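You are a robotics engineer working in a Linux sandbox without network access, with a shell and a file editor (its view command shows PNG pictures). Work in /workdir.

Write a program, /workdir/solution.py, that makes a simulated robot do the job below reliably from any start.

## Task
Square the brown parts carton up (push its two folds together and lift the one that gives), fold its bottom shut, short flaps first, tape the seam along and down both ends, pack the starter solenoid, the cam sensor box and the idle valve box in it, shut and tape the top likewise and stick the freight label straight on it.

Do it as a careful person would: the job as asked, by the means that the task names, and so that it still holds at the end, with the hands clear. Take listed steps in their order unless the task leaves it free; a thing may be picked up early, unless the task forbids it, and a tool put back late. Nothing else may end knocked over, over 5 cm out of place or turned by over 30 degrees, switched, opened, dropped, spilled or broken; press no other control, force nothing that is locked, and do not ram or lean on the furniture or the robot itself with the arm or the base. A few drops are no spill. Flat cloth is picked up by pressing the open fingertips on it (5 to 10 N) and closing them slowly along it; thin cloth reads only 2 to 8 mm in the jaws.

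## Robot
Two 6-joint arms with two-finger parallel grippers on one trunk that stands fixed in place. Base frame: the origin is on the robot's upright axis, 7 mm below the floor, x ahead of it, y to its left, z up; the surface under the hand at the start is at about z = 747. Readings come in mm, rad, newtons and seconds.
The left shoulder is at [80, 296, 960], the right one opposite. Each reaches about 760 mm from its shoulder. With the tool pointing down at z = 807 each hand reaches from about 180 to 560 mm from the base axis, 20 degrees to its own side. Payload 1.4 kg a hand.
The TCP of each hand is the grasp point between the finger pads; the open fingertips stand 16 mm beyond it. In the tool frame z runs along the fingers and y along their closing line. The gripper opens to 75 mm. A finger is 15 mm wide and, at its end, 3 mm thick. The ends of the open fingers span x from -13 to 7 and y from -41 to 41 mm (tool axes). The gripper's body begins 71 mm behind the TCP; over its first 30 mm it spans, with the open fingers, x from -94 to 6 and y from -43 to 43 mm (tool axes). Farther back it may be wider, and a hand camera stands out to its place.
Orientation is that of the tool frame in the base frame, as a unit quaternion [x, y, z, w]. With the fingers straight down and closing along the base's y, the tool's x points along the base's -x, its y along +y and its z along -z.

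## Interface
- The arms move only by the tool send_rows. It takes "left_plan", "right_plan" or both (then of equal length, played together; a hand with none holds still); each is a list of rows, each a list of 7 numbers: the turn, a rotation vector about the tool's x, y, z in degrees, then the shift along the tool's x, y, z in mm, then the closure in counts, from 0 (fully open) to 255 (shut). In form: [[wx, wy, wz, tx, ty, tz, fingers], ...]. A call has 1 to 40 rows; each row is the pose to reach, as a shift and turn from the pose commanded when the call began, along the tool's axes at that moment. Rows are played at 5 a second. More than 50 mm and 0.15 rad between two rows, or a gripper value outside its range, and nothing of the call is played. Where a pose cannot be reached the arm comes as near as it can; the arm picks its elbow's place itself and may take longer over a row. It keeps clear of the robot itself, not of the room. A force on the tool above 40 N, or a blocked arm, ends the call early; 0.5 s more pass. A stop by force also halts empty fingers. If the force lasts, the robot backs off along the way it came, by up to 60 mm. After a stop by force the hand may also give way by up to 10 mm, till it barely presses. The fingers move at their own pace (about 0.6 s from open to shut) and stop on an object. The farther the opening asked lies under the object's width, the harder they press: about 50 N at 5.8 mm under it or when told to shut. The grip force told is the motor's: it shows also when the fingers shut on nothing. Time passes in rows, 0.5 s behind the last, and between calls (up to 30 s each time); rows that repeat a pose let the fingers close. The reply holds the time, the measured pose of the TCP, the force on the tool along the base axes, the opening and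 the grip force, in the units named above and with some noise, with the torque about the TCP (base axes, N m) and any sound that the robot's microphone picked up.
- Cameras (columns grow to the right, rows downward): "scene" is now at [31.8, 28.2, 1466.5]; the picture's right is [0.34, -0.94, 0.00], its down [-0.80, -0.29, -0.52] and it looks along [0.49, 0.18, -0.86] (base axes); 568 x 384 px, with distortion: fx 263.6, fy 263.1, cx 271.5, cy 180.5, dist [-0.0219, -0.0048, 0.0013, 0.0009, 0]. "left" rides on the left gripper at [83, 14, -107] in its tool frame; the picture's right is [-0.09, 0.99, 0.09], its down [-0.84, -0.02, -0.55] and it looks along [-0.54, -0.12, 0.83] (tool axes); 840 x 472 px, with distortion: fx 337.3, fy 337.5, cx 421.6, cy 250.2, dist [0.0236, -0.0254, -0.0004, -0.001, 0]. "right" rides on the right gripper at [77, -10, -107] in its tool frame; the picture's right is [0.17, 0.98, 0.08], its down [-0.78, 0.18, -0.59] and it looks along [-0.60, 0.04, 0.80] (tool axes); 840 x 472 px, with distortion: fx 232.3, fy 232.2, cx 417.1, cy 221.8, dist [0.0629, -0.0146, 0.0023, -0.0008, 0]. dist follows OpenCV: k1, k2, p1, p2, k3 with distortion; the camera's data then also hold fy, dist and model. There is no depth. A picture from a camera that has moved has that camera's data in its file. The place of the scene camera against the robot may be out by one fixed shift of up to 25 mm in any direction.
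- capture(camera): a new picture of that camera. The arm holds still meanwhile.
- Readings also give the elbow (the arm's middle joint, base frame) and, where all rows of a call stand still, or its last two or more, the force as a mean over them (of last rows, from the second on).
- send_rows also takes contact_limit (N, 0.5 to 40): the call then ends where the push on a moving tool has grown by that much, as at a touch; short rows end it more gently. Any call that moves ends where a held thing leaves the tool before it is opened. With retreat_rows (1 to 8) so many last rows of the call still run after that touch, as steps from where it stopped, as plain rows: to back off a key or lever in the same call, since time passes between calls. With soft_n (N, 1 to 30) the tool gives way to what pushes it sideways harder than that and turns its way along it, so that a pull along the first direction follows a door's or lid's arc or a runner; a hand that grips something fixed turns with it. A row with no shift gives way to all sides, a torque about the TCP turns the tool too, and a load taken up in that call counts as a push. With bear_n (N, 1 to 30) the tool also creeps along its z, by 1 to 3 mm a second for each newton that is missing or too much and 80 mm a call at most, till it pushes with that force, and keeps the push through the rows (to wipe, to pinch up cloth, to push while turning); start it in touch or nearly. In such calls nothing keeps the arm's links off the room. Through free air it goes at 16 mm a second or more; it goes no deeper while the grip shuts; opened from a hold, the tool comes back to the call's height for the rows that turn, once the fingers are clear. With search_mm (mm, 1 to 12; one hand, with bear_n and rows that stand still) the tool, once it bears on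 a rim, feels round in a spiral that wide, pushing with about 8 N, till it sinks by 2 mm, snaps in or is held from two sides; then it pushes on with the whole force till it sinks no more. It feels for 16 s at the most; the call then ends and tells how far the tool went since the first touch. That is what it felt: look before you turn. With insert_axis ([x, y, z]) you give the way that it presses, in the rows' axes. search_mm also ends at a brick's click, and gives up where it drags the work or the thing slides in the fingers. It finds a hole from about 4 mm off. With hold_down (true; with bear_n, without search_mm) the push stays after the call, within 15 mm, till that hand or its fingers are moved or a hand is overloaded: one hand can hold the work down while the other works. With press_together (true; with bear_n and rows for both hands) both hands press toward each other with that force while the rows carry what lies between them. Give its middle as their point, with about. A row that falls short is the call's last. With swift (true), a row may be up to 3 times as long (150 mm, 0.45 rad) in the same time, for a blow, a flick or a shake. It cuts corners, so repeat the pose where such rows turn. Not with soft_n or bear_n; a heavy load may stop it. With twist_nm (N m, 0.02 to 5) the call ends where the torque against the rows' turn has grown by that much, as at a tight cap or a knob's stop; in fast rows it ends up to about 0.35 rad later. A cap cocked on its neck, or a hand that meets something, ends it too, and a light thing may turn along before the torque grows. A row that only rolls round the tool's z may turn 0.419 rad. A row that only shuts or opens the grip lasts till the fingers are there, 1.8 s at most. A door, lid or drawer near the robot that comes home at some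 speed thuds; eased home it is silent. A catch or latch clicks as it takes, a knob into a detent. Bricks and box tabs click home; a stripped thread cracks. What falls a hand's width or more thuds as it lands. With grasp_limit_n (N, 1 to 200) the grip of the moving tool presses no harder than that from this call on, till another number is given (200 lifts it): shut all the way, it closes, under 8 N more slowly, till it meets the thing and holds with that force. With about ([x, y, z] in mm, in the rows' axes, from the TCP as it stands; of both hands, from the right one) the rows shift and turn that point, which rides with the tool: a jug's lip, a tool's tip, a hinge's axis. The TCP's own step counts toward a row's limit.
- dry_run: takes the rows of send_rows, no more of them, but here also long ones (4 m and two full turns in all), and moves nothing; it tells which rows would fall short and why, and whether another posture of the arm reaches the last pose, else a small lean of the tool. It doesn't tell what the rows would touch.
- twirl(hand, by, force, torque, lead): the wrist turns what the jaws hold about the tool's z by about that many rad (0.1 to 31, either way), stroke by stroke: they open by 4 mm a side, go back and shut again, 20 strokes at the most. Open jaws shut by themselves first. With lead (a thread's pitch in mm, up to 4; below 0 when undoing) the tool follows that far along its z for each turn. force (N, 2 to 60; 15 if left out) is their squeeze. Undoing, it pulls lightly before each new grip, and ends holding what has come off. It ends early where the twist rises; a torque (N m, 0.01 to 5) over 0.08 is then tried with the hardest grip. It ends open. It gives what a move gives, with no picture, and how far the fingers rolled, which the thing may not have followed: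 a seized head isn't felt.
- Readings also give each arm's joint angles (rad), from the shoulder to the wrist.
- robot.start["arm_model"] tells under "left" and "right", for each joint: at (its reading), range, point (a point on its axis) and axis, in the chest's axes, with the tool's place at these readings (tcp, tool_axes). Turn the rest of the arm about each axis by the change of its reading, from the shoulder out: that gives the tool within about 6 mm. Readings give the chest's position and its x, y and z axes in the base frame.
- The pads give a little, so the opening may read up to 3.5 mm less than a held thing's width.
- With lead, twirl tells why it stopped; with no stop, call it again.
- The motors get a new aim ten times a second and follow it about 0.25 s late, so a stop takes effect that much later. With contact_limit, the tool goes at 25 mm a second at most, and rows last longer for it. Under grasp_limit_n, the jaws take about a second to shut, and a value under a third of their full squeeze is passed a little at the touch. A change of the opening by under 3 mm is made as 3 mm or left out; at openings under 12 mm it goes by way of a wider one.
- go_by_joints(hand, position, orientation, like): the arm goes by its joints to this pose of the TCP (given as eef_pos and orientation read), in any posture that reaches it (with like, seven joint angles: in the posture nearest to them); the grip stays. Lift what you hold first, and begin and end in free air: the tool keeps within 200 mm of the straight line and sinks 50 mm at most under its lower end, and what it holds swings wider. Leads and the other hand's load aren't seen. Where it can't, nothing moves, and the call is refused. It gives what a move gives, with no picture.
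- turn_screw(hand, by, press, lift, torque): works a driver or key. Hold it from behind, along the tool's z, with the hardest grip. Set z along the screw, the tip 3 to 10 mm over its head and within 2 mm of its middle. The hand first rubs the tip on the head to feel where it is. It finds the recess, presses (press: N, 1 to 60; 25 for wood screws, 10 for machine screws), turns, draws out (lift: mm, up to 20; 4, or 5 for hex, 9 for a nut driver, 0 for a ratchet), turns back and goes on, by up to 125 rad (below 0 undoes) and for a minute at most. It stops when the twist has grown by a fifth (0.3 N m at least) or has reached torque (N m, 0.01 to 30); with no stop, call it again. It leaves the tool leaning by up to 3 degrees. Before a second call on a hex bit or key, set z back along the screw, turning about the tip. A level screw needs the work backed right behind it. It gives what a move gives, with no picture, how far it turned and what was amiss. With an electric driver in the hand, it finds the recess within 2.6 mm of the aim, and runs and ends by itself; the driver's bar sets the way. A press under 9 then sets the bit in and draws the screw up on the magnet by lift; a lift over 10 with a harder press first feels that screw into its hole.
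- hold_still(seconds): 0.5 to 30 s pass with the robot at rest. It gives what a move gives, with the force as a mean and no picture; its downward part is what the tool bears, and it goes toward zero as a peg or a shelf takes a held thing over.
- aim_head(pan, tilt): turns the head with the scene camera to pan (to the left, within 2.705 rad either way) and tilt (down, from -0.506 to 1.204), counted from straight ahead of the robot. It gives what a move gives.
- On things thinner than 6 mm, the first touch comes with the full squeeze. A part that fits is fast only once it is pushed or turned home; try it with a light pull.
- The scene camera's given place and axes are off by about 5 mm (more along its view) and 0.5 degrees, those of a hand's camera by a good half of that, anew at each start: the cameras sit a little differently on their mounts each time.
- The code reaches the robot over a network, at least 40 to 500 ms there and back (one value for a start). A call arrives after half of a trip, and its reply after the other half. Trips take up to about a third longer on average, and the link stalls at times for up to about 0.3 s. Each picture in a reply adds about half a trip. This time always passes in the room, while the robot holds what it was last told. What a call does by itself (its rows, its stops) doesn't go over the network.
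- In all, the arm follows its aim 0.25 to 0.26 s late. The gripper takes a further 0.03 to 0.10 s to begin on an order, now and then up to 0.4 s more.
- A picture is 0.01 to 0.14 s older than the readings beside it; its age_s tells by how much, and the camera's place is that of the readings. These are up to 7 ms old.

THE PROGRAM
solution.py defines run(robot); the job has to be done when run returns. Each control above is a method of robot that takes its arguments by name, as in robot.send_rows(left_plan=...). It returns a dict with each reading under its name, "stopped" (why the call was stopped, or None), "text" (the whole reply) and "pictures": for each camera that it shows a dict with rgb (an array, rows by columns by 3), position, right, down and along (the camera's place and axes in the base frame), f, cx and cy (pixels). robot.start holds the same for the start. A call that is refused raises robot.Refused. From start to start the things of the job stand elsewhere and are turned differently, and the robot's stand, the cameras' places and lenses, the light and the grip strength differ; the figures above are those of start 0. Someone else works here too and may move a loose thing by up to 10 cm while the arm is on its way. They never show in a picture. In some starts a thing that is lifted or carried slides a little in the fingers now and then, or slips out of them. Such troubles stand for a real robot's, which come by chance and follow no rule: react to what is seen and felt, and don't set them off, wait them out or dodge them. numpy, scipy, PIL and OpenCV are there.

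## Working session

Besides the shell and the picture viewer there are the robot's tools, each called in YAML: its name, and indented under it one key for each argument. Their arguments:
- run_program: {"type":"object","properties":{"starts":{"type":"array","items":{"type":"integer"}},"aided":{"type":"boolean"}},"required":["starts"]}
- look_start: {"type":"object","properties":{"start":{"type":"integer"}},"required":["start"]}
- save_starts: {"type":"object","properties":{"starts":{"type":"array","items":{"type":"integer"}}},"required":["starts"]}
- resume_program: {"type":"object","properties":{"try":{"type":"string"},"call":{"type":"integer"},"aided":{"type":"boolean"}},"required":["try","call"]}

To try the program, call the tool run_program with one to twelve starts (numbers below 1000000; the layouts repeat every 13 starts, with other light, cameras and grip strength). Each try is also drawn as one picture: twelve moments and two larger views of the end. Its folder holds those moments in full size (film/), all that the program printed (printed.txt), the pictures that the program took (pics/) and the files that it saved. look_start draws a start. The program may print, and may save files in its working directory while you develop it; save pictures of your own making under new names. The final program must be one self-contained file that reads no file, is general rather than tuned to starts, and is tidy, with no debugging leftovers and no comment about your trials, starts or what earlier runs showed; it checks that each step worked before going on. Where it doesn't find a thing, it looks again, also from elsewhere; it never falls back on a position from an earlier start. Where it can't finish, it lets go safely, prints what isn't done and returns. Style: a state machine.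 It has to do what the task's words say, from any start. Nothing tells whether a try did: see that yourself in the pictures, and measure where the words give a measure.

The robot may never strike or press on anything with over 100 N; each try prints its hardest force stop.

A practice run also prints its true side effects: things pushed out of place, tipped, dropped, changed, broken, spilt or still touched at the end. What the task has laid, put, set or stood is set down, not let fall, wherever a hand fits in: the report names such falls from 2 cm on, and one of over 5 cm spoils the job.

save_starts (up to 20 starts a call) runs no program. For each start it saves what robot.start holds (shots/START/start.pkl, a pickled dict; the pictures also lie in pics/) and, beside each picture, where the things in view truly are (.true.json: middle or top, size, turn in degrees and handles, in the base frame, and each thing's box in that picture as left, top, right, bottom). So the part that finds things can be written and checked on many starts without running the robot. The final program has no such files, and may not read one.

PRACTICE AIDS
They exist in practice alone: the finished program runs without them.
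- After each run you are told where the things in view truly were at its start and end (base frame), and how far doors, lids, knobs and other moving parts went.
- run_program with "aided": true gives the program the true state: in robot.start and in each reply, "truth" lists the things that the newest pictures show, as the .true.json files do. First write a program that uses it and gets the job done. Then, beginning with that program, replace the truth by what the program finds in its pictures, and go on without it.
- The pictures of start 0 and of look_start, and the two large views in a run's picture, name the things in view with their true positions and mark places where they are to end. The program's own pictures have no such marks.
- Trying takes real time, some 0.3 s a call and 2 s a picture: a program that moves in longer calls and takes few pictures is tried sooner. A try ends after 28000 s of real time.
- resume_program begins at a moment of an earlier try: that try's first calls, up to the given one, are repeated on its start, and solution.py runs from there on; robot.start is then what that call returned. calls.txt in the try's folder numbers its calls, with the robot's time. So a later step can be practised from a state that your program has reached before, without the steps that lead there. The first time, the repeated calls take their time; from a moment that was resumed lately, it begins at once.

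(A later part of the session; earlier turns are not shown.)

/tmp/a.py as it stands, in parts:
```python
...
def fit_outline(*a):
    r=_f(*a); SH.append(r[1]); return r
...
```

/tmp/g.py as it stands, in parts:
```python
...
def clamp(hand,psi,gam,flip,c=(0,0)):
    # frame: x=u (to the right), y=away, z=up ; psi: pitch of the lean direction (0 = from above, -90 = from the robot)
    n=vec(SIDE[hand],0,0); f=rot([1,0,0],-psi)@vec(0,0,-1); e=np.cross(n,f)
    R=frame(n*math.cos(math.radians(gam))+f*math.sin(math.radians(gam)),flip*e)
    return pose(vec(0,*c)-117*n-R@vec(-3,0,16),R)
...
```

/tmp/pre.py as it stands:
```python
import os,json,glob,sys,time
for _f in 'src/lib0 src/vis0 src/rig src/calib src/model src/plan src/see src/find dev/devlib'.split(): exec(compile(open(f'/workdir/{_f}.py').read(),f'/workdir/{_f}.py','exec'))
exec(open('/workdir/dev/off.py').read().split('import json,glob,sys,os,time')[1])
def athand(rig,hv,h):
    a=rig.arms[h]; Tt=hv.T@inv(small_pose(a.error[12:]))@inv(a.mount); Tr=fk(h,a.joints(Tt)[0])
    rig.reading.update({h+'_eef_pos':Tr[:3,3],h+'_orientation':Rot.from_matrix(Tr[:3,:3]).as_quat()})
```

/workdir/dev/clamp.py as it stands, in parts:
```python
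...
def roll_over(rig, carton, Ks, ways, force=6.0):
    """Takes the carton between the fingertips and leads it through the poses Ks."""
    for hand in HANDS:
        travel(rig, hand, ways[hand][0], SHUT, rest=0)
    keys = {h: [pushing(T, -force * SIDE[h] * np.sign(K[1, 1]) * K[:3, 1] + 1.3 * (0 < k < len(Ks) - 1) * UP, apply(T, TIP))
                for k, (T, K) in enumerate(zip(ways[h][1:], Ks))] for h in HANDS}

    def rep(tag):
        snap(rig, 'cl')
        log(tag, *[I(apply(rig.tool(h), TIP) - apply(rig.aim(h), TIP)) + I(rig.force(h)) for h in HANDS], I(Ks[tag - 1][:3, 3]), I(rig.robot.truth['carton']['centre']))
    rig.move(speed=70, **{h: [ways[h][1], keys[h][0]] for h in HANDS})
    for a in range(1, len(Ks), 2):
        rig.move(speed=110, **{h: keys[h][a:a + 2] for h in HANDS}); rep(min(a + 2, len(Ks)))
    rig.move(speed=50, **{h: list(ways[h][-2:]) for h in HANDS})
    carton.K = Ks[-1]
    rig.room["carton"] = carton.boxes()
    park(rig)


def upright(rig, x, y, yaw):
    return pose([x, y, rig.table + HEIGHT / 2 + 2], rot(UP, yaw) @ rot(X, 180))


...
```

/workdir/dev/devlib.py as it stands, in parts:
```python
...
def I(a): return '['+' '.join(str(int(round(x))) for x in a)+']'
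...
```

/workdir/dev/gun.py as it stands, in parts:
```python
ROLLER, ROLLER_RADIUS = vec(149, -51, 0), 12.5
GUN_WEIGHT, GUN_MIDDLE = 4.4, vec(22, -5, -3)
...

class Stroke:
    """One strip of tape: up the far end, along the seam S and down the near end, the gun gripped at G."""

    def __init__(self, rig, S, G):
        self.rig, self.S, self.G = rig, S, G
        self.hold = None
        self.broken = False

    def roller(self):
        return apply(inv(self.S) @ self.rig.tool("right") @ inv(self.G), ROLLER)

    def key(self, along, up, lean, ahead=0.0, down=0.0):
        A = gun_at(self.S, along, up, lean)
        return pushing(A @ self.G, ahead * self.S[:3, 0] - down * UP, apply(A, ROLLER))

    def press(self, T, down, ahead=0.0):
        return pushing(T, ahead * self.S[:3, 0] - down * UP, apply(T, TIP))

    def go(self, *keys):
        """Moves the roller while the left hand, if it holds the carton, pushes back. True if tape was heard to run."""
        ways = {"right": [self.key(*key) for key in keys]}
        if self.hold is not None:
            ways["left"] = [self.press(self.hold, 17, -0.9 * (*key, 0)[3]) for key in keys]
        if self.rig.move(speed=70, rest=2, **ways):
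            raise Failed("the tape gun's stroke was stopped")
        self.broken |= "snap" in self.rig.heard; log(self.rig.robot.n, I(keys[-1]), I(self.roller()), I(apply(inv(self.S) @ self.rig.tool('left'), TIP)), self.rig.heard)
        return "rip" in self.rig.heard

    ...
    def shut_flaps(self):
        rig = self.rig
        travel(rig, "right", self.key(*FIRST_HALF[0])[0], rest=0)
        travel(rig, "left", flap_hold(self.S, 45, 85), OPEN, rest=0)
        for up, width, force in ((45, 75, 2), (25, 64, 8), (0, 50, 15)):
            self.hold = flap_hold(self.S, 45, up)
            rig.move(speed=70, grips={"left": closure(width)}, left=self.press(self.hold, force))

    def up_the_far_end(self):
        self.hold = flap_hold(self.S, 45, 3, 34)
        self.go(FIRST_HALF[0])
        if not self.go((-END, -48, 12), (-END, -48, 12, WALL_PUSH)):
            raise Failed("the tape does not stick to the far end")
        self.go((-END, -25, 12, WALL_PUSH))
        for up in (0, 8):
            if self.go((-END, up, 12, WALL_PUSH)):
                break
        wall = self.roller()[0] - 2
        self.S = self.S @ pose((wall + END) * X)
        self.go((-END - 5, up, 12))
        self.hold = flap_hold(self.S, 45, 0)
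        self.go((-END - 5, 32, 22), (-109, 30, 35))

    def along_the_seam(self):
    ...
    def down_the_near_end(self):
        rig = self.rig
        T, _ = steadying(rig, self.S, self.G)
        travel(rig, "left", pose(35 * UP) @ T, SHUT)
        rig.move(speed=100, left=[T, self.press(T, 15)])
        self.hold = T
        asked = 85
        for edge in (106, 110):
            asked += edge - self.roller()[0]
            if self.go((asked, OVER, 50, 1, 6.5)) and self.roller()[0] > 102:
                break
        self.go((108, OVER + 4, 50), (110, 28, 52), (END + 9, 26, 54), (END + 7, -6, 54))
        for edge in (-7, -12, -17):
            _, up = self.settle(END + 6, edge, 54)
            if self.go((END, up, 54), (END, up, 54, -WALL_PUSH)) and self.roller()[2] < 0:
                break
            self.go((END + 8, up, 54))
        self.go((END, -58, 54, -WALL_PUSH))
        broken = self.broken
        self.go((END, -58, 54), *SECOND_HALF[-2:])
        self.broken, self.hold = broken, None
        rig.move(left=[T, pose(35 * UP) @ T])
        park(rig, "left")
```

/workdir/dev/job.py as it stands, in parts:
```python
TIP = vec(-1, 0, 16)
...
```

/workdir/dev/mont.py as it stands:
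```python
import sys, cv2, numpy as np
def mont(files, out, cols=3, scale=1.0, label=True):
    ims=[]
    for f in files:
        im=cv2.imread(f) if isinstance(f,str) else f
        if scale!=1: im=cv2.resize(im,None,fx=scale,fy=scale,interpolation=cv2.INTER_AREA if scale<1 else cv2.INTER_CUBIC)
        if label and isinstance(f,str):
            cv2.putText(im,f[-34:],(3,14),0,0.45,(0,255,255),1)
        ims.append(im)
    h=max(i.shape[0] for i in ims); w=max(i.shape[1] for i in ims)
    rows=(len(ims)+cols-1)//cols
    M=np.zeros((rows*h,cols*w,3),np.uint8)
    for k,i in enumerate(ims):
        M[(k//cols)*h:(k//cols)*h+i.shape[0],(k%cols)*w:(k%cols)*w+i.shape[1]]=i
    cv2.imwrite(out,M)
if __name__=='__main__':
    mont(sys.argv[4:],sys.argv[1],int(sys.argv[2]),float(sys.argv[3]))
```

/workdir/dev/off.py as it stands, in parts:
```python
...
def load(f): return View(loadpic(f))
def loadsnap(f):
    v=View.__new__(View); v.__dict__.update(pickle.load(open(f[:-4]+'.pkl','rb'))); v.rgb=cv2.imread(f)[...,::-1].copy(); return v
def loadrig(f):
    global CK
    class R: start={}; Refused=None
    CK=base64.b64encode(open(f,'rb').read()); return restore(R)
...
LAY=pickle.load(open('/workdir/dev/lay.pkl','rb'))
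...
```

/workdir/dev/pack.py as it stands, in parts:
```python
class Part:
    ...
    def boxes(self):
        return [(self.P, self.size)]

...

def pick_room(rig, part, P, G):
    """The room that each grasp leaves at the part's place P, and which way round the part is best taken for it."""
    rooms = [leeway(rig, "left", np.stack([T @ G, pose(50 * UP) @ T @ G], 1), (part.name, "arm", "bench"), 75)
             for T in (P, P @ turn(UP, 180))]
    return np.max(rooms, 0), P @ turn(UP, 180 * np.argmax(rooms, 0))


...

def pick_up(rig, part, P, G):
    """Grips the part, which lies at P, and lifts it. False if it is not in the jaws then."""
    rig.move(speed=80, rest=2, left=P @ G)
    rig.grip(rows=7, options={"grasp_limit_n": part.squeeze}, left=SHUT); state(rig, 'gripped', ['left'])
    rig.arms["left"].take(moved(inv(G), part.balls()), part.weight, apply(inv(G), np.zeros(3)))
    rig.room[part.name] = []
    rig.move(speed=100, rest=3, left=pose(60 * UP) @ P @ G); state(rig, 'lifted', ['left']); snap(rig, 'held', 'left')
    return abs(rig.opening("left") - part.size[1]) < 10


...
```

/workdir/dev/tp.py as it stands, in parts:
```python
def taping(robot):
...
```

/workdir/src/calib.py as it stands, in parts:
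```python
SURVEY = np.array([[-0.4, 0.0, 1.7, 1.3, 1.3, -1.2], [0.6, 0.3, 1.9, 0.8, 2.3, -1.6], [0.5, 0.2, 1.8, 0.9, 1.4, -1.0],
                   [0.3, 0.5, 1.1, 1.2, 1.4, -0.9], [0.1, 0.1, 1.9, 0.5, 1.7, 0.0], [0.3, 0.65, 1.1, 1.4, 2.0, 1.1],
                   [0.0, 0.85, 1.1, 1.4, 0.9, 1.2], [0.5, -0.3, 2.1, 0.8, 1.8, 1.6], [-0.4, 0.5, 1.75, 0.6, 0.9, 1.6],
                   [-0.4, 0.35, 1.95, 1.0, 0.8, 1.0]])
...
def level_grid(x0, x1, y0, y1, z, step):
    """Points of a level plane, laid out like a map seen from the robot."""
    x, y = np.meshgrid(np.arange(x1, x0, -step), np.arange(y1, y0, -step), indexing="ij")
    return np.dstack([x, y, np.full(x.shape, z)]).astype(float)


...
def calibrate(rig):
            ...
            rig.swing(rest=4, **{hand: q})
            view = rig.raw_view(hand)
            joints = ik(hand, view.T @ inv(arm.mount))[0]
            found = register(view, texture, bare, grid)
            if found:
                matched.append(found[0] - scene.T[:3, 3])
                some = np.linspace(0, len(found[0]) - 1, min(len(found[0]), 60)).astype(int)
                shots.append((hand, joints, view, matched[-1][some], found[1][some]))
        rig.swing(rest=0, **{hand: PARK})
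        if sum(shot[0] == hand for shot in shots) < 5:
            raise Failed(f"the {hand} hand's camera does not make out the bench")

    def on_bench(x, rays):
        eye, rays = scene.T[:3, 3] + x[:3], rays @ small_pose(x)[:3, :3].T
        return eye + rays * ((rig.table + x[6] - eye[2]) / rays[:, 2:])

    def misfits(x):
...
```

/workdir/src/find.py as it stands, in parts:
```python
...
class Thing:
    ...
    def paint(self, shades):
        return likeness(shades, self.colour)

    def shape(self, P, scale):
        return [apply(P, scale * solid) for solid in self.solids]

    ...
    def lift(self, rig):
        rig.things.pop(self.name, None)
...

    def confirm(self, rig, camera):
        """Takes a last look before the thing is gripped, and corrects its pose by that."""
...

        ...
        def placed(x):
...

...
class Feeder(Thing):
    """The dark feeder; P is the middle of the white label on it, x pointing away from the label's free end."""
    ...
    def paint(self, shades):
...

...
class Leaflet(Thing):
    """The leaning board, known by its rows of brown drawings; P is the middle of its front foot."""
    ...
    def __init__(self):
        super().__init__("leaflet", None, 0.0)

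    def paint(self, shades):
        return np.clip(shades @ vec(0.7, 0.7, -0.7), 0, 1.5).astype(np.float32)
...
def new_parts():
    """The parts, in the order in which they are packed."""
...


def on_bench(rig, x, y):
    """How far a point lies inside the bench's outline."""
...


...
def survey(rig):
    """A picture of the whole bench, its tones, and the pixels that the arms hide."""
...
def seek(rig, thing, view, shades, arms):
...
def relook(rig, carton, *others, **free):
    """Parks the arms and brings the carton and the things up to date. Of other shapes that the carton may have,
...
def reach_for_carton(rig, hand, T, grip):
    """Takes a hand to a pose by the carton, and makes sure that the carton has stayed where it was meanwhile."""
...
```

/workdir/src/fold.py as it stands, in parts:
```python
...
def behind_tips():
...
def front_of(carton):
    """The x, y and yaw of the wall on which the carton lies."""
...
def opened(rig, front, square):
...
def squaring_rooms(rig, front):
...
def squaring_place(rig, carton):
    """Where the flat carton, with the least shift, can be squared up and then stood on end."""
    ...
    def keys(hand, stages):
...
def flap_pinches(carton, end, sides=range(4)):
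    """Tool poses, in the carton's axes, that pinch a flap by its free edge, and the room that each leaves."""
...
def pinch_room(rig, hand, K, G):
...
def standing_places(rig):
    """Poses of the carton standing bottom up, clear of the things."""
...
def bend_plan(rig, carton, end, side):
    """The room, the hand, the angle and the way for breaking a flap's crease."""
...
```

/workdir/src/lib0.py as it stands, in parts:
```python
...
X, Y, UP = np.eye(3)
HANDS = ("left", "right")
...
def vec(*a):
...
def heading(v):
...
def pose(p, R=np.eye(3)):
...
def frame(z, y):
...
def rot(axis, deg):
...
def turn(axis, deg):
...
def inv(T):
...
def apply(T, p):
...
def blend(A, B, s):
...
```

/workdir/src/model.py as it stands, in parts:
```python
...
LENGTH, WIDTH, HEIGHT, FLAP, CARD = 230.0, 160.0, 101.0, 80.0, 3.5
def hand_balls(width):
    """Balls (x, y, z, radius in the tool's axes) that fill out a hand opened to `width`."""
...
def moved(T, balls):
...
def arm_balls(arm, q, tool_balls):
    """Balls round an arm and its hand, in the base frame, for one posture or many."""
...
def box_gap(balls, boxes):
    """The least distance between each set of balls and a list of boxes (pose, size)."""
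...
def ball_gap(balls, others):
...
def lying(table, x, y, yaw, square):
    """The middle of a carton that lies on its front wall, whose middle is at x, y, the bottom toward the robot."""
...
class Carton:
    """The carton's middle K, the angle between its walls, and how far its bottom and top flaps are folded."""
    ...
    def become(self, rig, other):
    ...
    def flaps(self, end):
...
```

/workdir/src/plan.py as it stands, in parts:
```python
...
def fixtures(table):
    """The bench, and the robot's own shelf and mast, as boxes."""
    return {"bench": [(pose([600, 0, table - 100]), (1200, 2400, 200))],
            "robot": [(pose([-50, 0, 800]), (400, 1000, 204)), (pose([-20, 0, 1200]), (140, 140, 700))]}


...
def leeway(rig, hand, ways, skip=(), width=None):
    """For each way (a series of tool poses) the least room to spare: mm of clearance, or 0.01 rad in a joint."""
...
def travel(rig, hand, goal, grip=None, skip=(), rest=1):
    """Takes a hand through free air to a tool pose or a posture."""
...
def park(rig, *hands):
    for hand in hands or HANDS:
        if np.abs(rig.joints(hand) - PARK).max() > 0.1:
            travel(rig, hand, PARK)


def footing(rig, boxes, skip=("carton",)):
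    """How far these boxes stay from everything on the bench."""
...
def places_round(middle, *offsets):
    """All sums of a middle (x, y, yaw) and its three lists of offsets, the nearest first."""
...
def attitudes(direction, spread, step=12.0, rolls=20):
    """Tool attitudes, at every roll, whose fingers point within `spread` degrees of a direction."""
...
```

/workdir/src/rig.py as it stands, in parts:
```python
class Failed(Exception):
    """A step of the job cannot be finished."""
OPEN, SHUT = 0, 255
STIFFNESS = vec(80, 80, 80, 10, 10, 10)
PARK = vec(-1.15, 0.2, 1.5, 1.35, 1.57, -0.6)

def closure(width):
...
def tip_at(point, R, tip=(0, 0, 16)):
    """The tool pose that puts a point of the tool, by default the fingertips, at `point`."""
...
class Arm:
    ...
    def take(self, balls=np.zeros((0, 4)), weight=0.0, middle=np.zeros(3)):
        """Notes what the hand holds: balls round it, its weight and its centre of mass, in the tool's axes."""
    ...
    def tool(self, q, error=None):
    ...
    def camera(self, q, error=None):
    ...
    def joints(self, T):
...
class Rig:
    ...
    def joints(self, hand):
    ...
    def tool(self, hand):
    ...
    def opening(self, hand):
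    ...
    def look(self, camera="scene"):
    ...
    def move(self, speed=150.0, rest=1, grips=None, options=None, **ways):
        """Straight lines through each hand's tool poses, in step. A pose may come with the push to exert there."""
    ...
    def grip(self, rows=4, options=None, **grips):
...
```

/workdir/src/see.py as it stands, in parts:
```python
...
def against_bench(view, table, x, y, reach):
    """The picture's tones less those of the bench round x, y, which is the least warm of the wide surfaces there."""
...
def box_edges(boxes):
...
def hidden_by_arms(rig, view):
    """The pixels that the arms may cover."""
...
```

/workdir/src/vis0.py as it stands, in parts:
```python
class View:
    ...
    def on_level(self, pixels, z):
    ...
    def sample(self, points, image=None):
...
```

```bash
cd /workdir; cut -c1-220 runs/078_start2/log.txt | tail -n +2
cat > src/tape.py <<'E'
END, OVER = LENGTH / 2 + 2 + ROLLER_RADIUS, ROLLER_RADIUS
WALL_PUSH, SEAM_PUSH = 5.0, 8.5
# Places that a stroke passes: the roller along and over the seam, and the handle's lean.
FIRST_HALF = ((-165, -48, 12), (-END, -48, 12), (-END, 30, 20), (-108, OVER, 35), (-45, OVER, 35))
SECOND_HALF = ((85, OVER, 45), (END, 26, 54), (END, -10, 54), (END, -60, 54), (160, -50, 50), (175, 60, 45))


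def gun_grasp(along, tilt, face):
    """The tool's pose in the gun's axes; with face 1 the hand's camera is on the roller's side."""
    return pose([along, -16, 0], rot(Y, -tilt) @ frame(-UP, -face * Y))


TAPING_GRASP = gun_grasp(-28, 8, 1)


def gun_grasp_for(rig, gun, places):
    """The best grasp that takes the gun from the bench at all these places, and the room that it leaves."""
    choices = [(along, tilt, face) for along in (-32, -45, -58, -71) for tilt in range(-30, 46, 15) for face in (-1, 1)]
    G = np.array([gun_grasp(*choice) for choice in choices])
    ways = np.stack([pose(lift * UP) @ P @ G for P in places for lift in (0, 60)], 1)
    own = box_gap(moved(G, hand_balls(45)), gun.boxes(np.eye(4))[1:])
    spare = np.minimum(leeway(rig, "right", ways, ("gun", "arm", "bench"), 50), np.minimum(2.5 * own, 22))
    best = np.argmax(spare + [0.05 * along - 0.05 * abs(tilt) for along, tilt, _ in choices])
    return G[best], spare[best]


def taping_grasp_room(rig, P):
    ways = np.array([[P @ TAPING_GRASP, pose(70 * UP) @ P @ TAPING_GRASP]])
    return leeway(rig, "right", ways, ("gun", "arm", "bench"), 55)[0]


def gun_stand(rig, gun):
    """A pose near the gun's own in which it lies ready to be gripped for taping."""
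    def at(x, y, yaw):
        return pose([x, y, gun.P[2, 3]], rot(UP, yaw))

    def rooms(place):
        yield taping_grasp_room(rig, at(*place))
        yield on_bench(rig, *place[:2]) - 30
        yield min(footing(rig, gun.boxes(blend(gun.P, at(*place), s)), ("gun",)) for s in (0.4, 0.7, 1))
        yield gun_grasp_for(rig, gun, [gun.P, blend(gun.P, at(*place), 0.5), at(*place)])[1]

    places = places_round(vec(430, -510, 48), range(-120, 91, 30), range(-60, 61, 30), range(-24, 17, 8))
    return at(*roomiest(places, rooms, 14)[0])


def lift_gun(rig, gun, G):
    travel(rig, "right", pose(60 * UP) @ gun.P @ G, closure(55), rest=3)
    gun.confirm(rig, "right")
    rig.move(speed=80, rest=2, right=[pose(40 * UP) @ gun.P @ G, gun.P @ G])
    rig.grip(right=SHUT)
    if not 16 < rig.opening("right") < 28:
        raise Failed("the fingers missed the tape gun's handle")
    hold_gun(rig, G)
    gun.lift(rig)


def hold_gun(rig, G):
    rig.arms["right"].take(moved(inv(G), Gun.balls), GUN_WEIGHT, apply(inv(G), GUN_MIDDLE))


def grasp_seen(rig, gun, G):
    """How the gun really sits in the hand, by the hub of its roll in the hand's camera."""
    view = rig.look("right")
    held = rig.tool("right") @ inv(G)
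    shades = against_bench(view, rig.table, *held[:2, 3], 300)
    likely = np.where(hidden_by_arms(rig, view), np.nan, gun.paint(shades)).astype(np.float32)

    def slid(x):
        return pose(G[:3, 3] + x[:3], rot(Y, x[3])) @ pose(-G[:3, 3])

    x, share = fit_outline([(view, likely)], lambda x: gun.shape(held @ slid(x), 1.0)[:1], np.zeros(4), (8, 2, 2, 2.5),
                           (30, 16, 8, 4, 2.5))
    return inv(slid(x)) @ G if share > 0.5 else G


def lay_gun(rig, gun, P, G):
    rig.move(speed=80, rest=2, right=P @ G)
    rig.arms["right"].take()
    gun.lay(rig, P)
    rig.grip(right=closure(55))
    rig.move(right=pose(60 * UP) @ P @ G)


def move_gun(rig, gun, goal):
    """Moves the gun on the bench as far toward the goal as one grip allows."""
    for share in (1, 0.6, 0.35):
        G, room = gun_grasp_for(rig, gun, [blend(gun.P, goal, s * share) for s in (0, 0.5, 1)])
        if room > 4:
            break
    else:
        raise Failed("the tape gun is out of reach")
    goal = blend(gun.P, goal, share)
    lift_gun(rig, gun, G)
    rig.move(right=[pose(15 * UP) @ P @ G for P in (gun.P, goal)])
    lay_gun(rig, gun, goal, G)


def seam(carton):
    """Axes on the middle of the upper face, x along the seam toward the left."""
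    along = carton.K[:3, 0] * np.sign(carton.K[1, 0])
    return pose(carton.K[:3, 3] + (HEIGHT / 2 + 2) * UP, rot(UP, heading(along)))


def gun_at(S, along, up, lean):
    """The gun's pose with its roller at a place in the seam's axes S and its handle leaning."""
    R = rot(Y, lean) @ np.column_stack([-UP, -X, Y])
    return S @ pose(vec(along, 0, up) - R @ ROLLER, R)


def taping_arm(rig, S, G, places):
    """The balls of the right arm and the gun at these places of a stroke, and its joints' least margin."""
    q, margin = rig.arms["right"].joints(np.array([gun_at(S, *place) @ G for place in places]))
    return arm_balls(rig.arms["right"], q, np.vstack([hand_balls(22), moved(inv(G), Gun.balls)])), margin.min()


def flap_hold(S, along, up, tilt=52.0):
    """The left hand astride the seam, its fingers' sloped edges on both long flaps."""
    return S @ tip_at(vec(along, 0, up), rot(Y, tilt) @ frame(-UP, -Y), TIP)


def steadying(rig, S, G):
    """Where the left fingertips best hold the carton down while the last end is taped, and the room that leaves."""
    left, swept = rig.arms["left"], taping_arm(rig, S, G, SECOND_HALF)[0]
    R = attitudes(-UP, 62, 15, 30)
    tools = np.concatenate([tip_at(apply(S, [a, b, 0]), R, TIP) for a in (-50, -20, 10) for b in (-62, -50)])
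    q, margin = left.joints(tools)
    margin = np.minimum(margin, rig.margin("left", pose(35 * UP) @ tools) + 0.05)
    spare = np.minimum(100 * margin, 4 * (moved(tools, behind_tips()) @ vec(0, 0, 1, -1) - S[2, 3]).min(1) + 12)
    good = spare > 0
    spare[good] = np.minimum(spare[good], ball_gap(arm_balls(left, q[good], hand_balls(0)), swept.reshape(-1, 4)))
    off_middle = np.linalg.norm((tools @ np.r_[TIP, 1])[:, :3] - S[:3, 3], axis=1)
    best = np.argmax(np.minimum(spare, 25) - 0.2 * off_middle)
    return tools[best], spare[best]


def stroke_rooms(rig, S, G):
    """The rooms that the arms have while they tape the seam S with the gun gripped at G."""
    swept, margin = taping_arm(rig, S, G, FIRST_HALF + SECOND_HALF)
    yield 100 * margin
    yield box_gap(swept, [box for name, boxes in rig.room.items() if name not in ("carton", "gun") for box in boxes]).min()
    holds = np.array([flap_hold(S, *place) for place in ((45, 3, 34), (45, 0), (100, 3), (155, 70), (45, 85))])
    yield leeway(rig, "left", holds[None], ("carton", "gun", "arm"), 50)[0]
    holding = arm_balls(rig.arms["left"], rig.arms["left"].joints(holds)[0], hand_balls(50))
    yield ball_gap(holding[[0, 0, 1, 1, 2]], swept[:5]).min() - 15
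    yield steadying(rig, S, G)[1] - 5


def taping_rooms(rig, carton, end):
    yield footing(rig, carton.boxes())
    yield from stroke_rooms(rig, seam(carton), TAPING_GRASP)
    for side in LONG_SIDES:
        if carton.flaps(end)[side] < 15:
            yield bend_plan(rig, carton, end, side)[0] + 3


def taping_place(rig, carton, end):
    places = places_round(vec(498, -105, 143), range(-60, 41, 20), range(-60, 61, 20), range(-14, 15, 7))
    place, _ = roomiest(places, lambda place: taping_rooms(rig, carton.at(carton.placed(*place)), end), 15)
    return carton.placed(*place)


E
python3 - <<'E'
s=open('dev/gun.py').read(); s=s[s.index('class Stroke'):]
s=s.replace('''"""One strip of tape: up the far end, along the seam S and down the near end, the gun gripped at G."""

    def __init__(self, rig, S, G):
        self.rig, self.S, self.G = rig, S, G
        self.hold = None
        self.broken = False
''','''"""One strip of tape: up the far end, along the seam S and down the near end, the gun gripped at G."""

    def __init__(self, rig, gun, S):
        self.rig, self.gun, self.S, self.G = rig, gun, S, TAPING_GRASP
        self.hold = None

    def check_grasp(self):
        self.G = grasp_seen(self.rig, self.gun, self.G)
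        hold_gun(self.rig, self.G)
''')
a=s.index("        if self.rig.move(speed=70"); b=s.index('        return "rip" in')
s=s[:a]+"        self.rig.move(speed=70, rest=2, **ways)\n"+s[b:]
s=s.replace('''        self.go(FIRST_HALF[0])
''','''        self.check_grasp()
        self.go(FIRST_HALF[0])
''')
s=s.replace('''        broken = self.broken
        self.go((END, -58, 54), *SECOND_HALF[-2:])
        self.broken, self.hold = broken, None
''','''        self.go((END, -58, 54), *SECOND_HALF[-2:])
        cut, self.hold = "snap" in rig.heard, None
''').rstrip()+'''
        if not cut:
            raise Failed("the tape was not heard to part at the near end")


def tape(rig, carton, gun, end):
    """Takes the gun, shuts the long flaps, lays one strip and puts the gun down again."""
    stroke = Stroke(rig, gun, seam(carton))
    lift_gun(rig, gun, stroke.G)
    rig.move(rest=3, right=pose(70 * UP) @ gun.P @ stroke.G)
    stroke.check_grasp()
    stroke.shut_flaps()
    stroke.up_the_far_end()
    carton.square, carton.flaps(end)[:] = 90.0, 90
    carton.become(rig, carton)
    stroke.along_the_seam()
    stroke.down_the_near_end()
    travel(rig, "right", pose(50 * UP) @ gun.P @ stroke.G)
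    lay_gun(rig, gun, gun.P, stroke.G)
'''
s=s.replace('''travel(rig, "right", self.key(*FIRST_HALF[0])[0], rest=0)''','''reach_for_carton(rig, "right", self.key(*FIRST_HALF[0])[0], SHUT)''')
open('src/tape.py','a').write(s)

s=open('dev/clamp.py').read(); s=s[:s.index('def upright')]
a=s.index("\n    def rep(tag)")
s=s[:a]+'''    rig.move(speed=70, **{h: [ways[h][1], keys[h][0]] for h in HANDS})
    rig.move(speed=110, **{h: keys[h][1:] for h in HANDS})
    rig.move(speed=50, **{h: list(ways[h][-2:]) for h in HANDS})
    carton.become(rig, carton.at(Ks[-1]))
'''
s=s.replace('''    for hand in HANDS:
        travel(rig, hand, ways[hand][0], SHUT, rest=0)
''','''    travel(rig, "left", ways["left"][0], SHUT, rest=0)
    reach_for_carton(rig, "right", ways["right"][0], SHUT)
''')
open('src/turn.py','w').write(s)

s=open('dev/pack.py').read(); s=s[s.index('def pick_room'):s.index('def pick_up')]
import re
s=re.sub(r"; log\('way'.*","",s)
open('src/pack.py','w').write(s)
E
sed -i 's#src/find dev/devlib#src/find src/fold src/tape src/turn src/pack dev/devlib#' /tmp/pre.py
cat >> /tmp/pre.py <<'E'
def world(s):
    """rig with things found from the data run"""
    f=f'/tmp/world{s}.pkl'; rig,_=loadrig(f'runs/078_start{s}/ck_cal.pkl'); rig.room=fixtures(rig.table); rig.things={}
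    p=np.concatenate(pickle.load(open('/workdir/dev/inl.pkl','rb'))[s]); p=p[cKDTree(p).query_ball_point(p,35,return_length=True)>=5][:,:2]+rig.scene_error[:2]; rig.outline=cv2.convexHull(p.astype(np.float32))
    v=loadsnap(glob.glob(f'runs/078_start{s}/s_*_m.png')[0]); rig.look=lambda camera='scene':v; sight=survey(rig); rig.card=BROWN
    ths=[Leaflet(),Gun(),Feeder()]+new_parts()[::-1]
    for t in ths[:2]: seek(rig,t,*sight)
    c=opened(rig,(450,-90,-97),2); relook(rig,c)
    for t in ths[2:]: seek(rig,t,*sight)
    return rig,c
LS=[0,1,2,3,4,5,6,7,9,10,11,12]
E
cp /tmp/inl.pkl dev/
cat > /tmp/b.py <<'E'
exec(open('/tmp/pre.py').read())
_r=roomiest
def roomiest(*a):
    global RM; r=_r(*a); RM=r[1]; return r
for s in LS:
    t0=time.time(); rig,c=world(s); t=LAY[s]; so=rig.things['starter solenoid']; f=front_of(c); t1=time.time()
    p=squaring_place(rig,c); r=RM; t2=time.time(); rr=I(list(squaring_rooms(rig,f)))
    c=Carton(standing_places(rig)[2],88,(88,0,88,0)); c.become(rig,c); K=taping_place(rig,c,1); r2=RM; c.become(rig,c.at(K)); t3=time.time()
    g=rig.things['gun']; B=gun_stand(rig,g); r3=RM
    print(s,'c',I(f-[*t['carton']['centre'][:2],t['carton']['yaw']]),'so',I(so.P[:2,3]-t[so.name]['centre'][:2]),'now',rr,'sq',I(p),I(p-f),round(r),'tape',I([*K[:2,3],heading(K[:3,0])]),round(r2),'gun',I([*B[:2,3],heading(B[:3,0])]),round(r3),round(taping_grasp_room(rig,g.P)),I([t1-t0,t2-t1,t3-t2,time.time()-t3]),flush=True)
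E
python3 /tmp/b.py
```

```text
checkpoint cal 50
handiest left 25 [ 0.1  0.2 -1. ]
STOP 51 stopped in row 7 (left hand): the arm was blocked (forearm on something outside); the commanded pose is now the measured one
NOTE 51 ['the left forearm leant on something, up to 15 N']
handiest left 9 [ 0.3 -0.2 -0.9]
STOP 53 stopped in row 4 (left hand): the arm was blocked; the commanded pose is now the measured one
NOTE 53 ['the left forearm leant on something, up to 17 N']
handiest left 25 [ 0.4  0.2 -0.9]
handiest right 25 [ 0.  0. -1.]
STOP 59 stopped in row 13 (left hand): the arm was blocked (hand on something outside); the commanded pose is now the measured one
NOTE 59 ['the left forearm leant on something, up to 28 N']Traceback (most recent call last):
  File "/tmp/b.py", line 6, in <module>
    t0=time.time(); rig,c=world(s); t=LAY[s]; so=rig.things['starter solenoid']; f=front_of(c); t1=time.time()
                          ~~~~~^^^
  File "<string>", line 13, in world
  File "/workdir/src/find.py", line 209, in seek
    return thing.locate(rig, view, shades, arms | covered(rig, view, others))
           ~~~~~~~~~~~~^^^^^^^^^^^^^^^^^^^^^^^^^^^^^^^^^^^^^^^^^^^^^^^^^^^^^^
  File "/workdir/src/find.py", line 43, in locate
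    self.plainness = self.presence(view, own)
                     ~~~~~~~~~~~~~^^^^^^^^^^^
  File "/workdir/src/find.py", line 29, in presence
    inside = likely[silhouette(view, self.shape(self.P, self.scale)) > 0]
                                     ~~~~~~~~~~^^^^^^^^^^^^^^^^^^^^
  File "/workdir/src/find.py", line 21, in shape
    return [apply(P, scale * solid) for solid in self.solids]
                                                 ^^^^^^^^^^^
AttributeError: 'Leaflet' object has no attribute 'solids'
```

```bash
cd /workdir; ls runs/078_start2 runs/078_start2/film | tr '\n' ' '; python3 dev/mont.py /tmp/m.jpg 3 1 $(ls runs/078_start2/film/*.png | sed -n '3p;10p;12p') runs/078_start2/s_050_m.png runs/078_start2/pics/000_scene.png shots/15/pics/*scene.png
```

```text
runs/078_start2: calls.txt ck_cal.pkl film film.png log.txt pics printed.txt s_003_raw.pkl s_003_raw.png s_048_r.pkl s_048_r.png s_050_m.pkl s_050_m.png s_052_sta.pkl s_052_sta.png s_054_cam.pkl s_054_cam.png s_056_idl.pkl s_056_idl.png s_058_red.pkl s_058_red.png solution.py  runs/078_start2/film: 00_0s.png 01_5s.png 02_14s.png 03_28s.png 04_42s.png 05_58s.png 06_65s.png 07_81s.png 08_90s.png 09_100s.png 10_108s.png 11_115s.png 
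```

View /tmp/m.jpg

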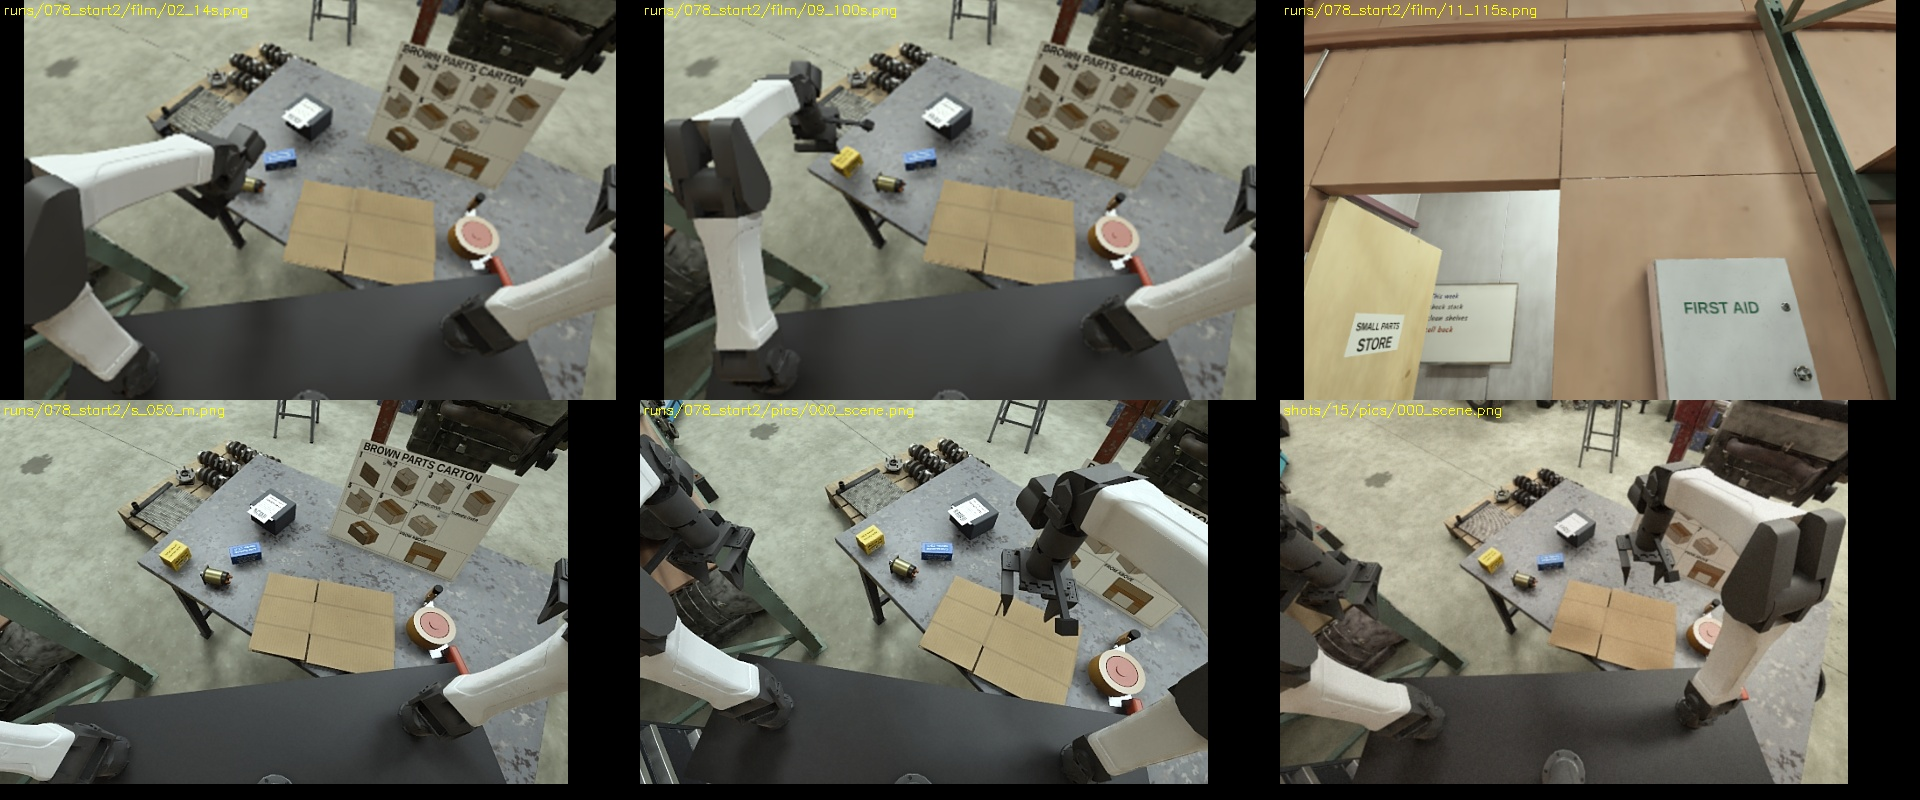

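```bash
cd /workdir; sed -n '1,3p;24,26p;51,53p' runs/078_start2/calls.txt | cut -c1-160; cat > /tmp/c.py <<'E'
exec(open('/tmp/pre.py').read())
v=loadsnap('runs/078_start2/s_050_m.png'); print(v.on_level([[152,272],[146,286],[158,282]],7)); print('edges',v.on_level([[0,160],[0,196]],900), v.T[:3,3])
v=load('runs/078_start2/pics/000_scene.png'); print(v.on_level([[181,263],[174,272]],7))
rig,_=loadrig('runs/078_start2/ck_cal.pkl'); a=rig.arms['left']
for q in [PARK,*SURVEY]:
    b=arm_balls(a,q,hand_balls(75)); k=np.argmax(b[:,1]+b[:,3]); print(q[0],I(b[k]+[0,b[k,3],0,0]),end='; ')
print()
for s in range(13):
    st=pickle.load(open(f'shots/{s}/start.pkl','rb')); print(s,I(st['left_eef_pos']),I(st['right_eef_pos']),end=' ')
E
python3 /tmp/c.py
```

```text
1 3.5 s send_rows
2 4.8 s aim_head
3 4.9 s capture
24 42.4 s capture
25 46.0 s send_rows
26 49.6 s send_rows
51 94.0 s send_rows
52 94.3 s capture
53 95.7 s send_rows
[[450.  605.3   7. ]
 [379.7 627.7   7. ]
 [393.7 567.5   7. ]]
edges [[528.8 667.1 900. ]
 [414.2 621.8 900. ]] [  27.9   -8.1 1460.3]
[[337.  587.7   7. ]
 [284.4 608.7   7. ]]
-1.15 [209 694 1182 40]; -0.4 [235 516 1100 24]; 0.6 [102 315 1086 48]; 0.5 [94 326 1090 48]; 0.3 [133 324 1077 48]; 0.1 [147 355 1214 65]; 0.3 [149 319 1066 48]; 0.0 [321 367 1131 65]; 0.5 [1 388 1211 60]; -0.4 [470 520 1035 40]; -0.4 [403 491 1010 40]; 
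0 [320 232 1014] [267 -51 966] 1 [310 122 957] [311 -117 996] 2 [268 453 991] [293 -160 991] 3 [341 198 966] [271 -36 966] 4 [268 456 966] [289 -167 1027] 5 [303 141 985] [261 -80 1008] 6 [287 170 1019] [253 -103 1016] 7 [261 466 1002] [310 -121 968] 8 [343 195 952] [358 -162 950] 9 [312 111 971] [309 -121 970] 10 [289 270 999] [272 3 981] 11 [262 464 985] [313 -117 990] 12 [346 188 964] [258 -87 1024] 
```

```bash
cd /workdir; cat > /tmp/c.py <<'E'
exec(open('/tmp/pre.py').read())
ims=[]
def top(v,tag):
    g=level_grid(-300,700,300,1100,7,3.); im=v.sample(g)[...,::-1].copy()
    for x in range(-200,700,100):
        for y in range(400,1100,100): cv2.circle(im,(int((1100-y)/3),int((700-x)/3)),1+(y==600 or x==300),(0,0,255),-1)
    cv2.putText(im,tag,(5,20),0,.6,(0,255,255),2); ims.append(im)
top(loadsnap('runs/078_start2/s_050_m.png'),'2m'); top(load('runs/078_start2/pics/000_scene.png'),'2s')
for s in (0,1,4,5,6,7,9,11,12,10): top(loadsnap(glob.glob(f'runs/078_start{s}/s_*_sta.png')[0]),str(s))
cv2.imwrite('/tmp/m.jpg',np.vstack([np.hstack(ims[:6]),np.hstack(ims[6:])]))
E
python3 /tmp/c.py
```

```text
(no output)
```

View /tmp/m.jpg

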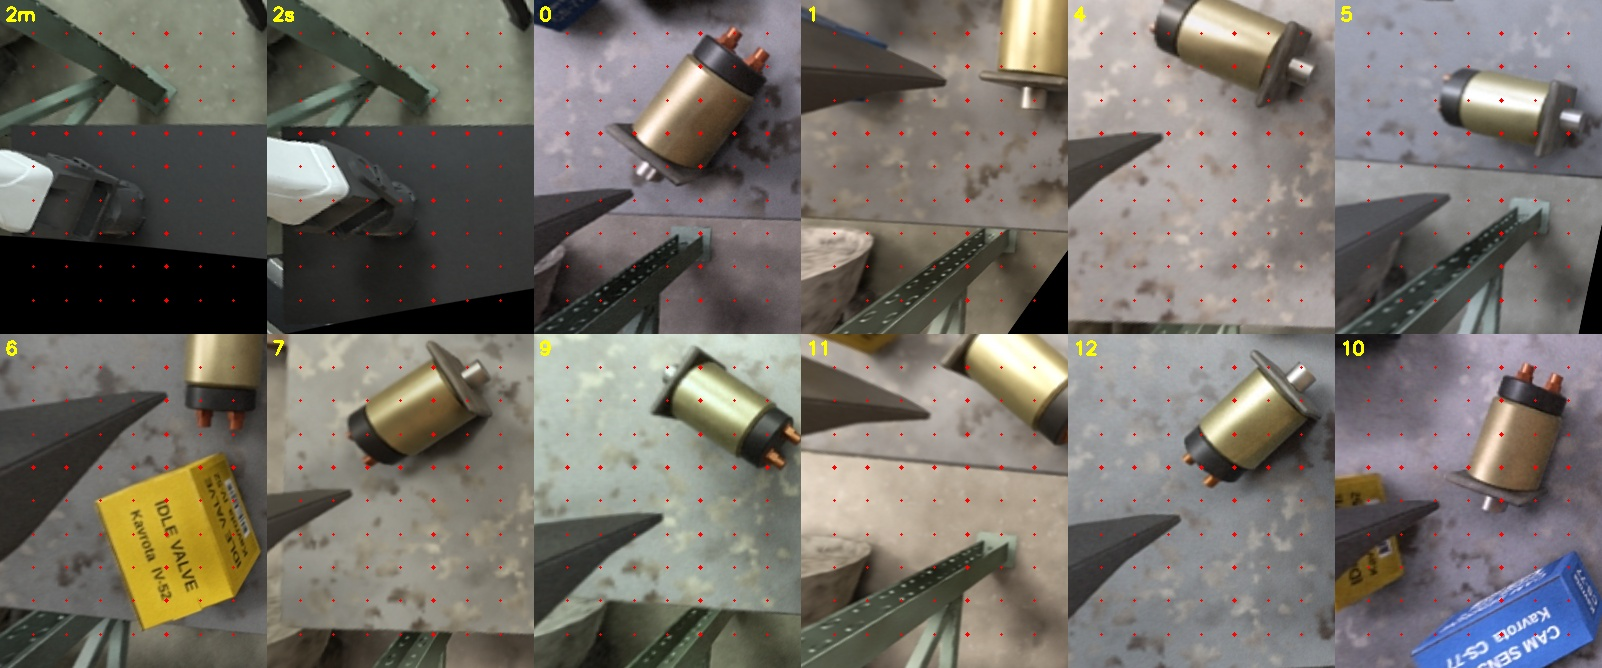

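```bash
cd /workdir; python3 - <<'E'
import re
def sub(f,a,b):
    s=open(f'src/{f}.py').read(); assert a in s,(f,a); open(f'src/{f}.py','w').write(s.replace(a,b))
sub('rig','PARK = vec(-1.15, 0.2, 1.5, 1.35, 1.57, -0.6)','PARK = {"left": vec(-0.45, 0.2, 1.5, 1.35, 1.57, 0.0), "right": vec(-1.15, 0.2, 1.5, 1.35, 1.57, -0.6)}')
sub('calib','{hand: PARK}','{hand: PARK[hand]}')
sub('plan','rig.joints(hand) - PARK)','rig.joints(hand) - PARK[hand])'); sub('plan','travel(rig, hand, PARK)','travel(rig, hand, PARK[hand])')
sub('plan','''"""The bench, and the robot's own shelf and mast, as boxes."""''','''"""The bench, the robot's own shelf and mast, and the room on the left in which the rack stands, as boxes."""''')
sub('plan','(140, 140, 700))]}','(140, 140, 700))],\n            "rack": [(pose([0, 760, 1000]), (960, 400, 2000)), (pose([0, 660, 1000]), (270, 400, 2000))]}')
sub('find','''        super().__init__("leaflet", None, 0.0)
''','''        super().__init__("leaflet", None, 0.0)
        self.solids = box_edges(self.boxes(np.eye(4)))
''')
E
cat > /workdir/dev/sub.py <<'E'
def sub(f,a,b,n=None):
    p=f'/workdir/src/{f}.py' if '/' not in f else f
    s=open(p).read(); assert a in s,(f,a); assert n or s.count(a)==1,('many',f,a); open(p,'w').write(s.replace(a,b))
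def between(f,a,b,new):
    p=f'/workdir/src/{f}.py' if '/' not in f else f
    s=open(p).read(); i=s.index(a); j=s.index(b,i+1) if b else len(s); open(p,'w').write(s[:i]+new+s[j:])
E
echo "park=lambda *a:None" >> /tmp/pre.py; cp /tmp/pre.py dev/pre.py; python3 /tmp/b.py
```

```text
0 c [-6 7 0] so [-7 1] now [5 113 -34 -89] sq [386 -45 -82] [-80 -40 24] -4 tape [498 -105 143] 21 gun [430 -510 48] 22 -65 [1 5 0 0]
1 c [10 3 1] so [-4 5] now [-2 83 -136 -69] sq [417 -118 -88] [-100 60 32] -4 tape [498 -105 143] 23 gun [430 -510 48] 22 5 [1 4 0 0]
2 c [-8 2 0] so [-9 9] now [1 3 -2 6] sq [417 -149 -101] [60 -40 8] 10 tape [498 -105 143] 19 gun [340 -570 56] 0 -37 [1 4 0 2]
3 c [0 0 1] so [2 5] now [-25 210 -8 -73] sq [373 -112 -108] [-100 -100 -24] 5 tape [478 -105 143] 17 gun [430 -510 48] 22 46 [1 4 1 0]
4 c [-3 3 -1] so [1 7] now [16 73 -14 4] sq [414 -152 -106] [-40 -20 -32] 7 tape [498 -125 143] 21 gun [430 -510 48] 22 -91 [0 5 1 0]
5 c [-4 7 1] so [-4 9] now [21 156 -20 -36] sq [435 -155 -94] [-60 -40 0] 5 tape [498 -105 143] 17 gun [430 -510 48] 22 -88 [0 6 0 0]
6 c [-9 -2 0] so [3 -2] now [28 63 -63 -51] sq [411 -127 -104] [-80 -20 8] 10 tape [498 -105 143] 16 gun [430 -510 48] 22 -69 [1 5 1 0]
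7 c [-1 5 0] so [-10 -3] now [1 125 -91 -57] sq [463 -159 -96] [-40 -20 16] -13 tape [498 -105 143] 16 gun [430 -510 48] 22 40 [1 4 0 0]
9 c [12 -3 0] so [15 4] now [0 149 -20 7] sq [372 -181 -111] [-20 -40 -16] 6 tape [498 -105 150] 17 gun [430 -510 48] 22 -25 [1 4 1 0]
10 c [-15 -3 0] so [-13 -2] now [22 37 15 -47] sq [332 -13 -84] [-60 -20 24] -4 tape [478 -105 143] 22 gun [430 -510 48] 22 -48 [1 5 1 0]
11 c [-4 5 -1] so [2 11] now [28 58 18 16] sq [407 -126 -99] [0 0 -8] 9 tape [498 -105 150] 20 gun [430 -510 48] 22 33 [1 5 1 0]
12 c [4 0 0] so [2 -5] now [-3 127 -21 -8] sq [418 -151 -92] [0 -60 0] 0 tape [498 -105 143] 17 gun [430 -510 48] 22 -93 [1 4 0 0]
```

```bash
cd /workdir; cat > /tmp/c.py <<'E'
exec(open('/tmp/pre.py').read())
rig,c=world(11); rig.room=fixtures(rig.table)
for a in rig.arms.values(): a.error=0*a.error
G,room=flap_pinches(Carton(np.eye(4),86),1); print(len(G))
pl=[(x,y,w) for x in (400,450,500,550) for y in (-170,-110,-50) for w in range(0,360,15)]
E={h:np.array([np.minimum(3*room,pinch_room(rig,h,pose([x,y,rig.table+130.5],rot(UP,w)),G)) for x,y,w in pl]) for h in HANDS}
for yaw in (-75,-95,-115):
  for y in (-20,-100,-180):
    o=[]
    for x in (370,410,450,490,530):
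        best=(-99,)
        for h in HANDS:
            b=np.minimum(E[h],pinch_room(rig,h,lying(rig.table,x,y,yaw,86),G)); i,j=np.unravel_index(b.argmax(),b.shape)
            best=max(best,(round(b.max()),h[0],I(G[j,:2,3])))
        o.append('%d%s%s'%best)
    print(yaw,y,*o)
for h in HANDS:
  for f in ((450,-100,-95),(490,-20,-95),(490,-120,-112)):
    b=np.minimum(E[h],pinch_room(rig,h,lying(rig.table,*f,86),G)).max(1); print(h,f,round(b.max()),[pl[i] for i in np.flatnonzero(b>max(15,b.max()-8)) if pl[i][1]==-110])
E
python3 /tmp/c.py
```

```text
400
-75 -20 0r[-113 31] -3r[-6 -82] 15l[-114 15] 18l[-112 46] 11r[-113 31]
-75 -100 0l[-33 -82] 0r[-60 -82] 14l[-114 15] 27l[-114 15] 18l[-113 31]
-75 -180 0r[-21 82] 0r[21 -82] 8l[-117 -31] 28l[-117 -31] 29l[-113 31]
-95 -20 0r[75 -82] 3r[-117 -31] 15r[-117 -31] 11r[-113 31] 11r[-113 31]
-95 -100 0r[112 -46] 11r[-113 31] 7r[-117 -31] 11r[-113 31] 11r[-113 31]
-95 -180 0r[-6 -82] 5r[-117 -31] 0l[6 82] 11r[-113 31] 13l[6 82]
-115 -20 11r[-117 -31] 22r[-117 -31] 10r[-117 -31] 35r[114 -15] 31r[116 15]
-115 -100 15r[-117 -31] 35r[-116 -15] 41r[-116 -15] 38r[-114 15] 26r[-116 -15]
-115 -180 15r[-117 -31] 39r[-116 -15] 35r[-115 0] 22r[-116 -15] 13r[-117 -31]
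left (450, -100, -95) 7 []
left (490, -20, -95) 8 []
left (490, -120, -112) 8 []
right (450, -100, -95) 7 []
right (490, -20, -95) 11 []
right (490, -120, -112) 27 [(400, -110, 60), (400, -110, 75), (400, -110, 90), (400, -110, 105), (400, -110, 120), (400, -110, 135), (400, -110, 150), (400, -110, 165), (400, -110, 180), (450, -110, 45), (450, -110, 60), (450, -110, 75), (450, -110, 90), (450, -110, 105), (450, -110, 120), (450, -110, 135), (450, -110, 150), (450, -110, 165), (500, -110, 45), (500, -110, 60), (500, -110, 75), (500, -110, 90), (500, -110, 105), (500, -110, 120), (500, -110, 135), (500, -110, 150), (550, -110, 45), (550, -110, 60), (550, -110, 75), (550, -110, 90), (550, -110, 105), (550, -110, 120), (550, -110, 135)]
```

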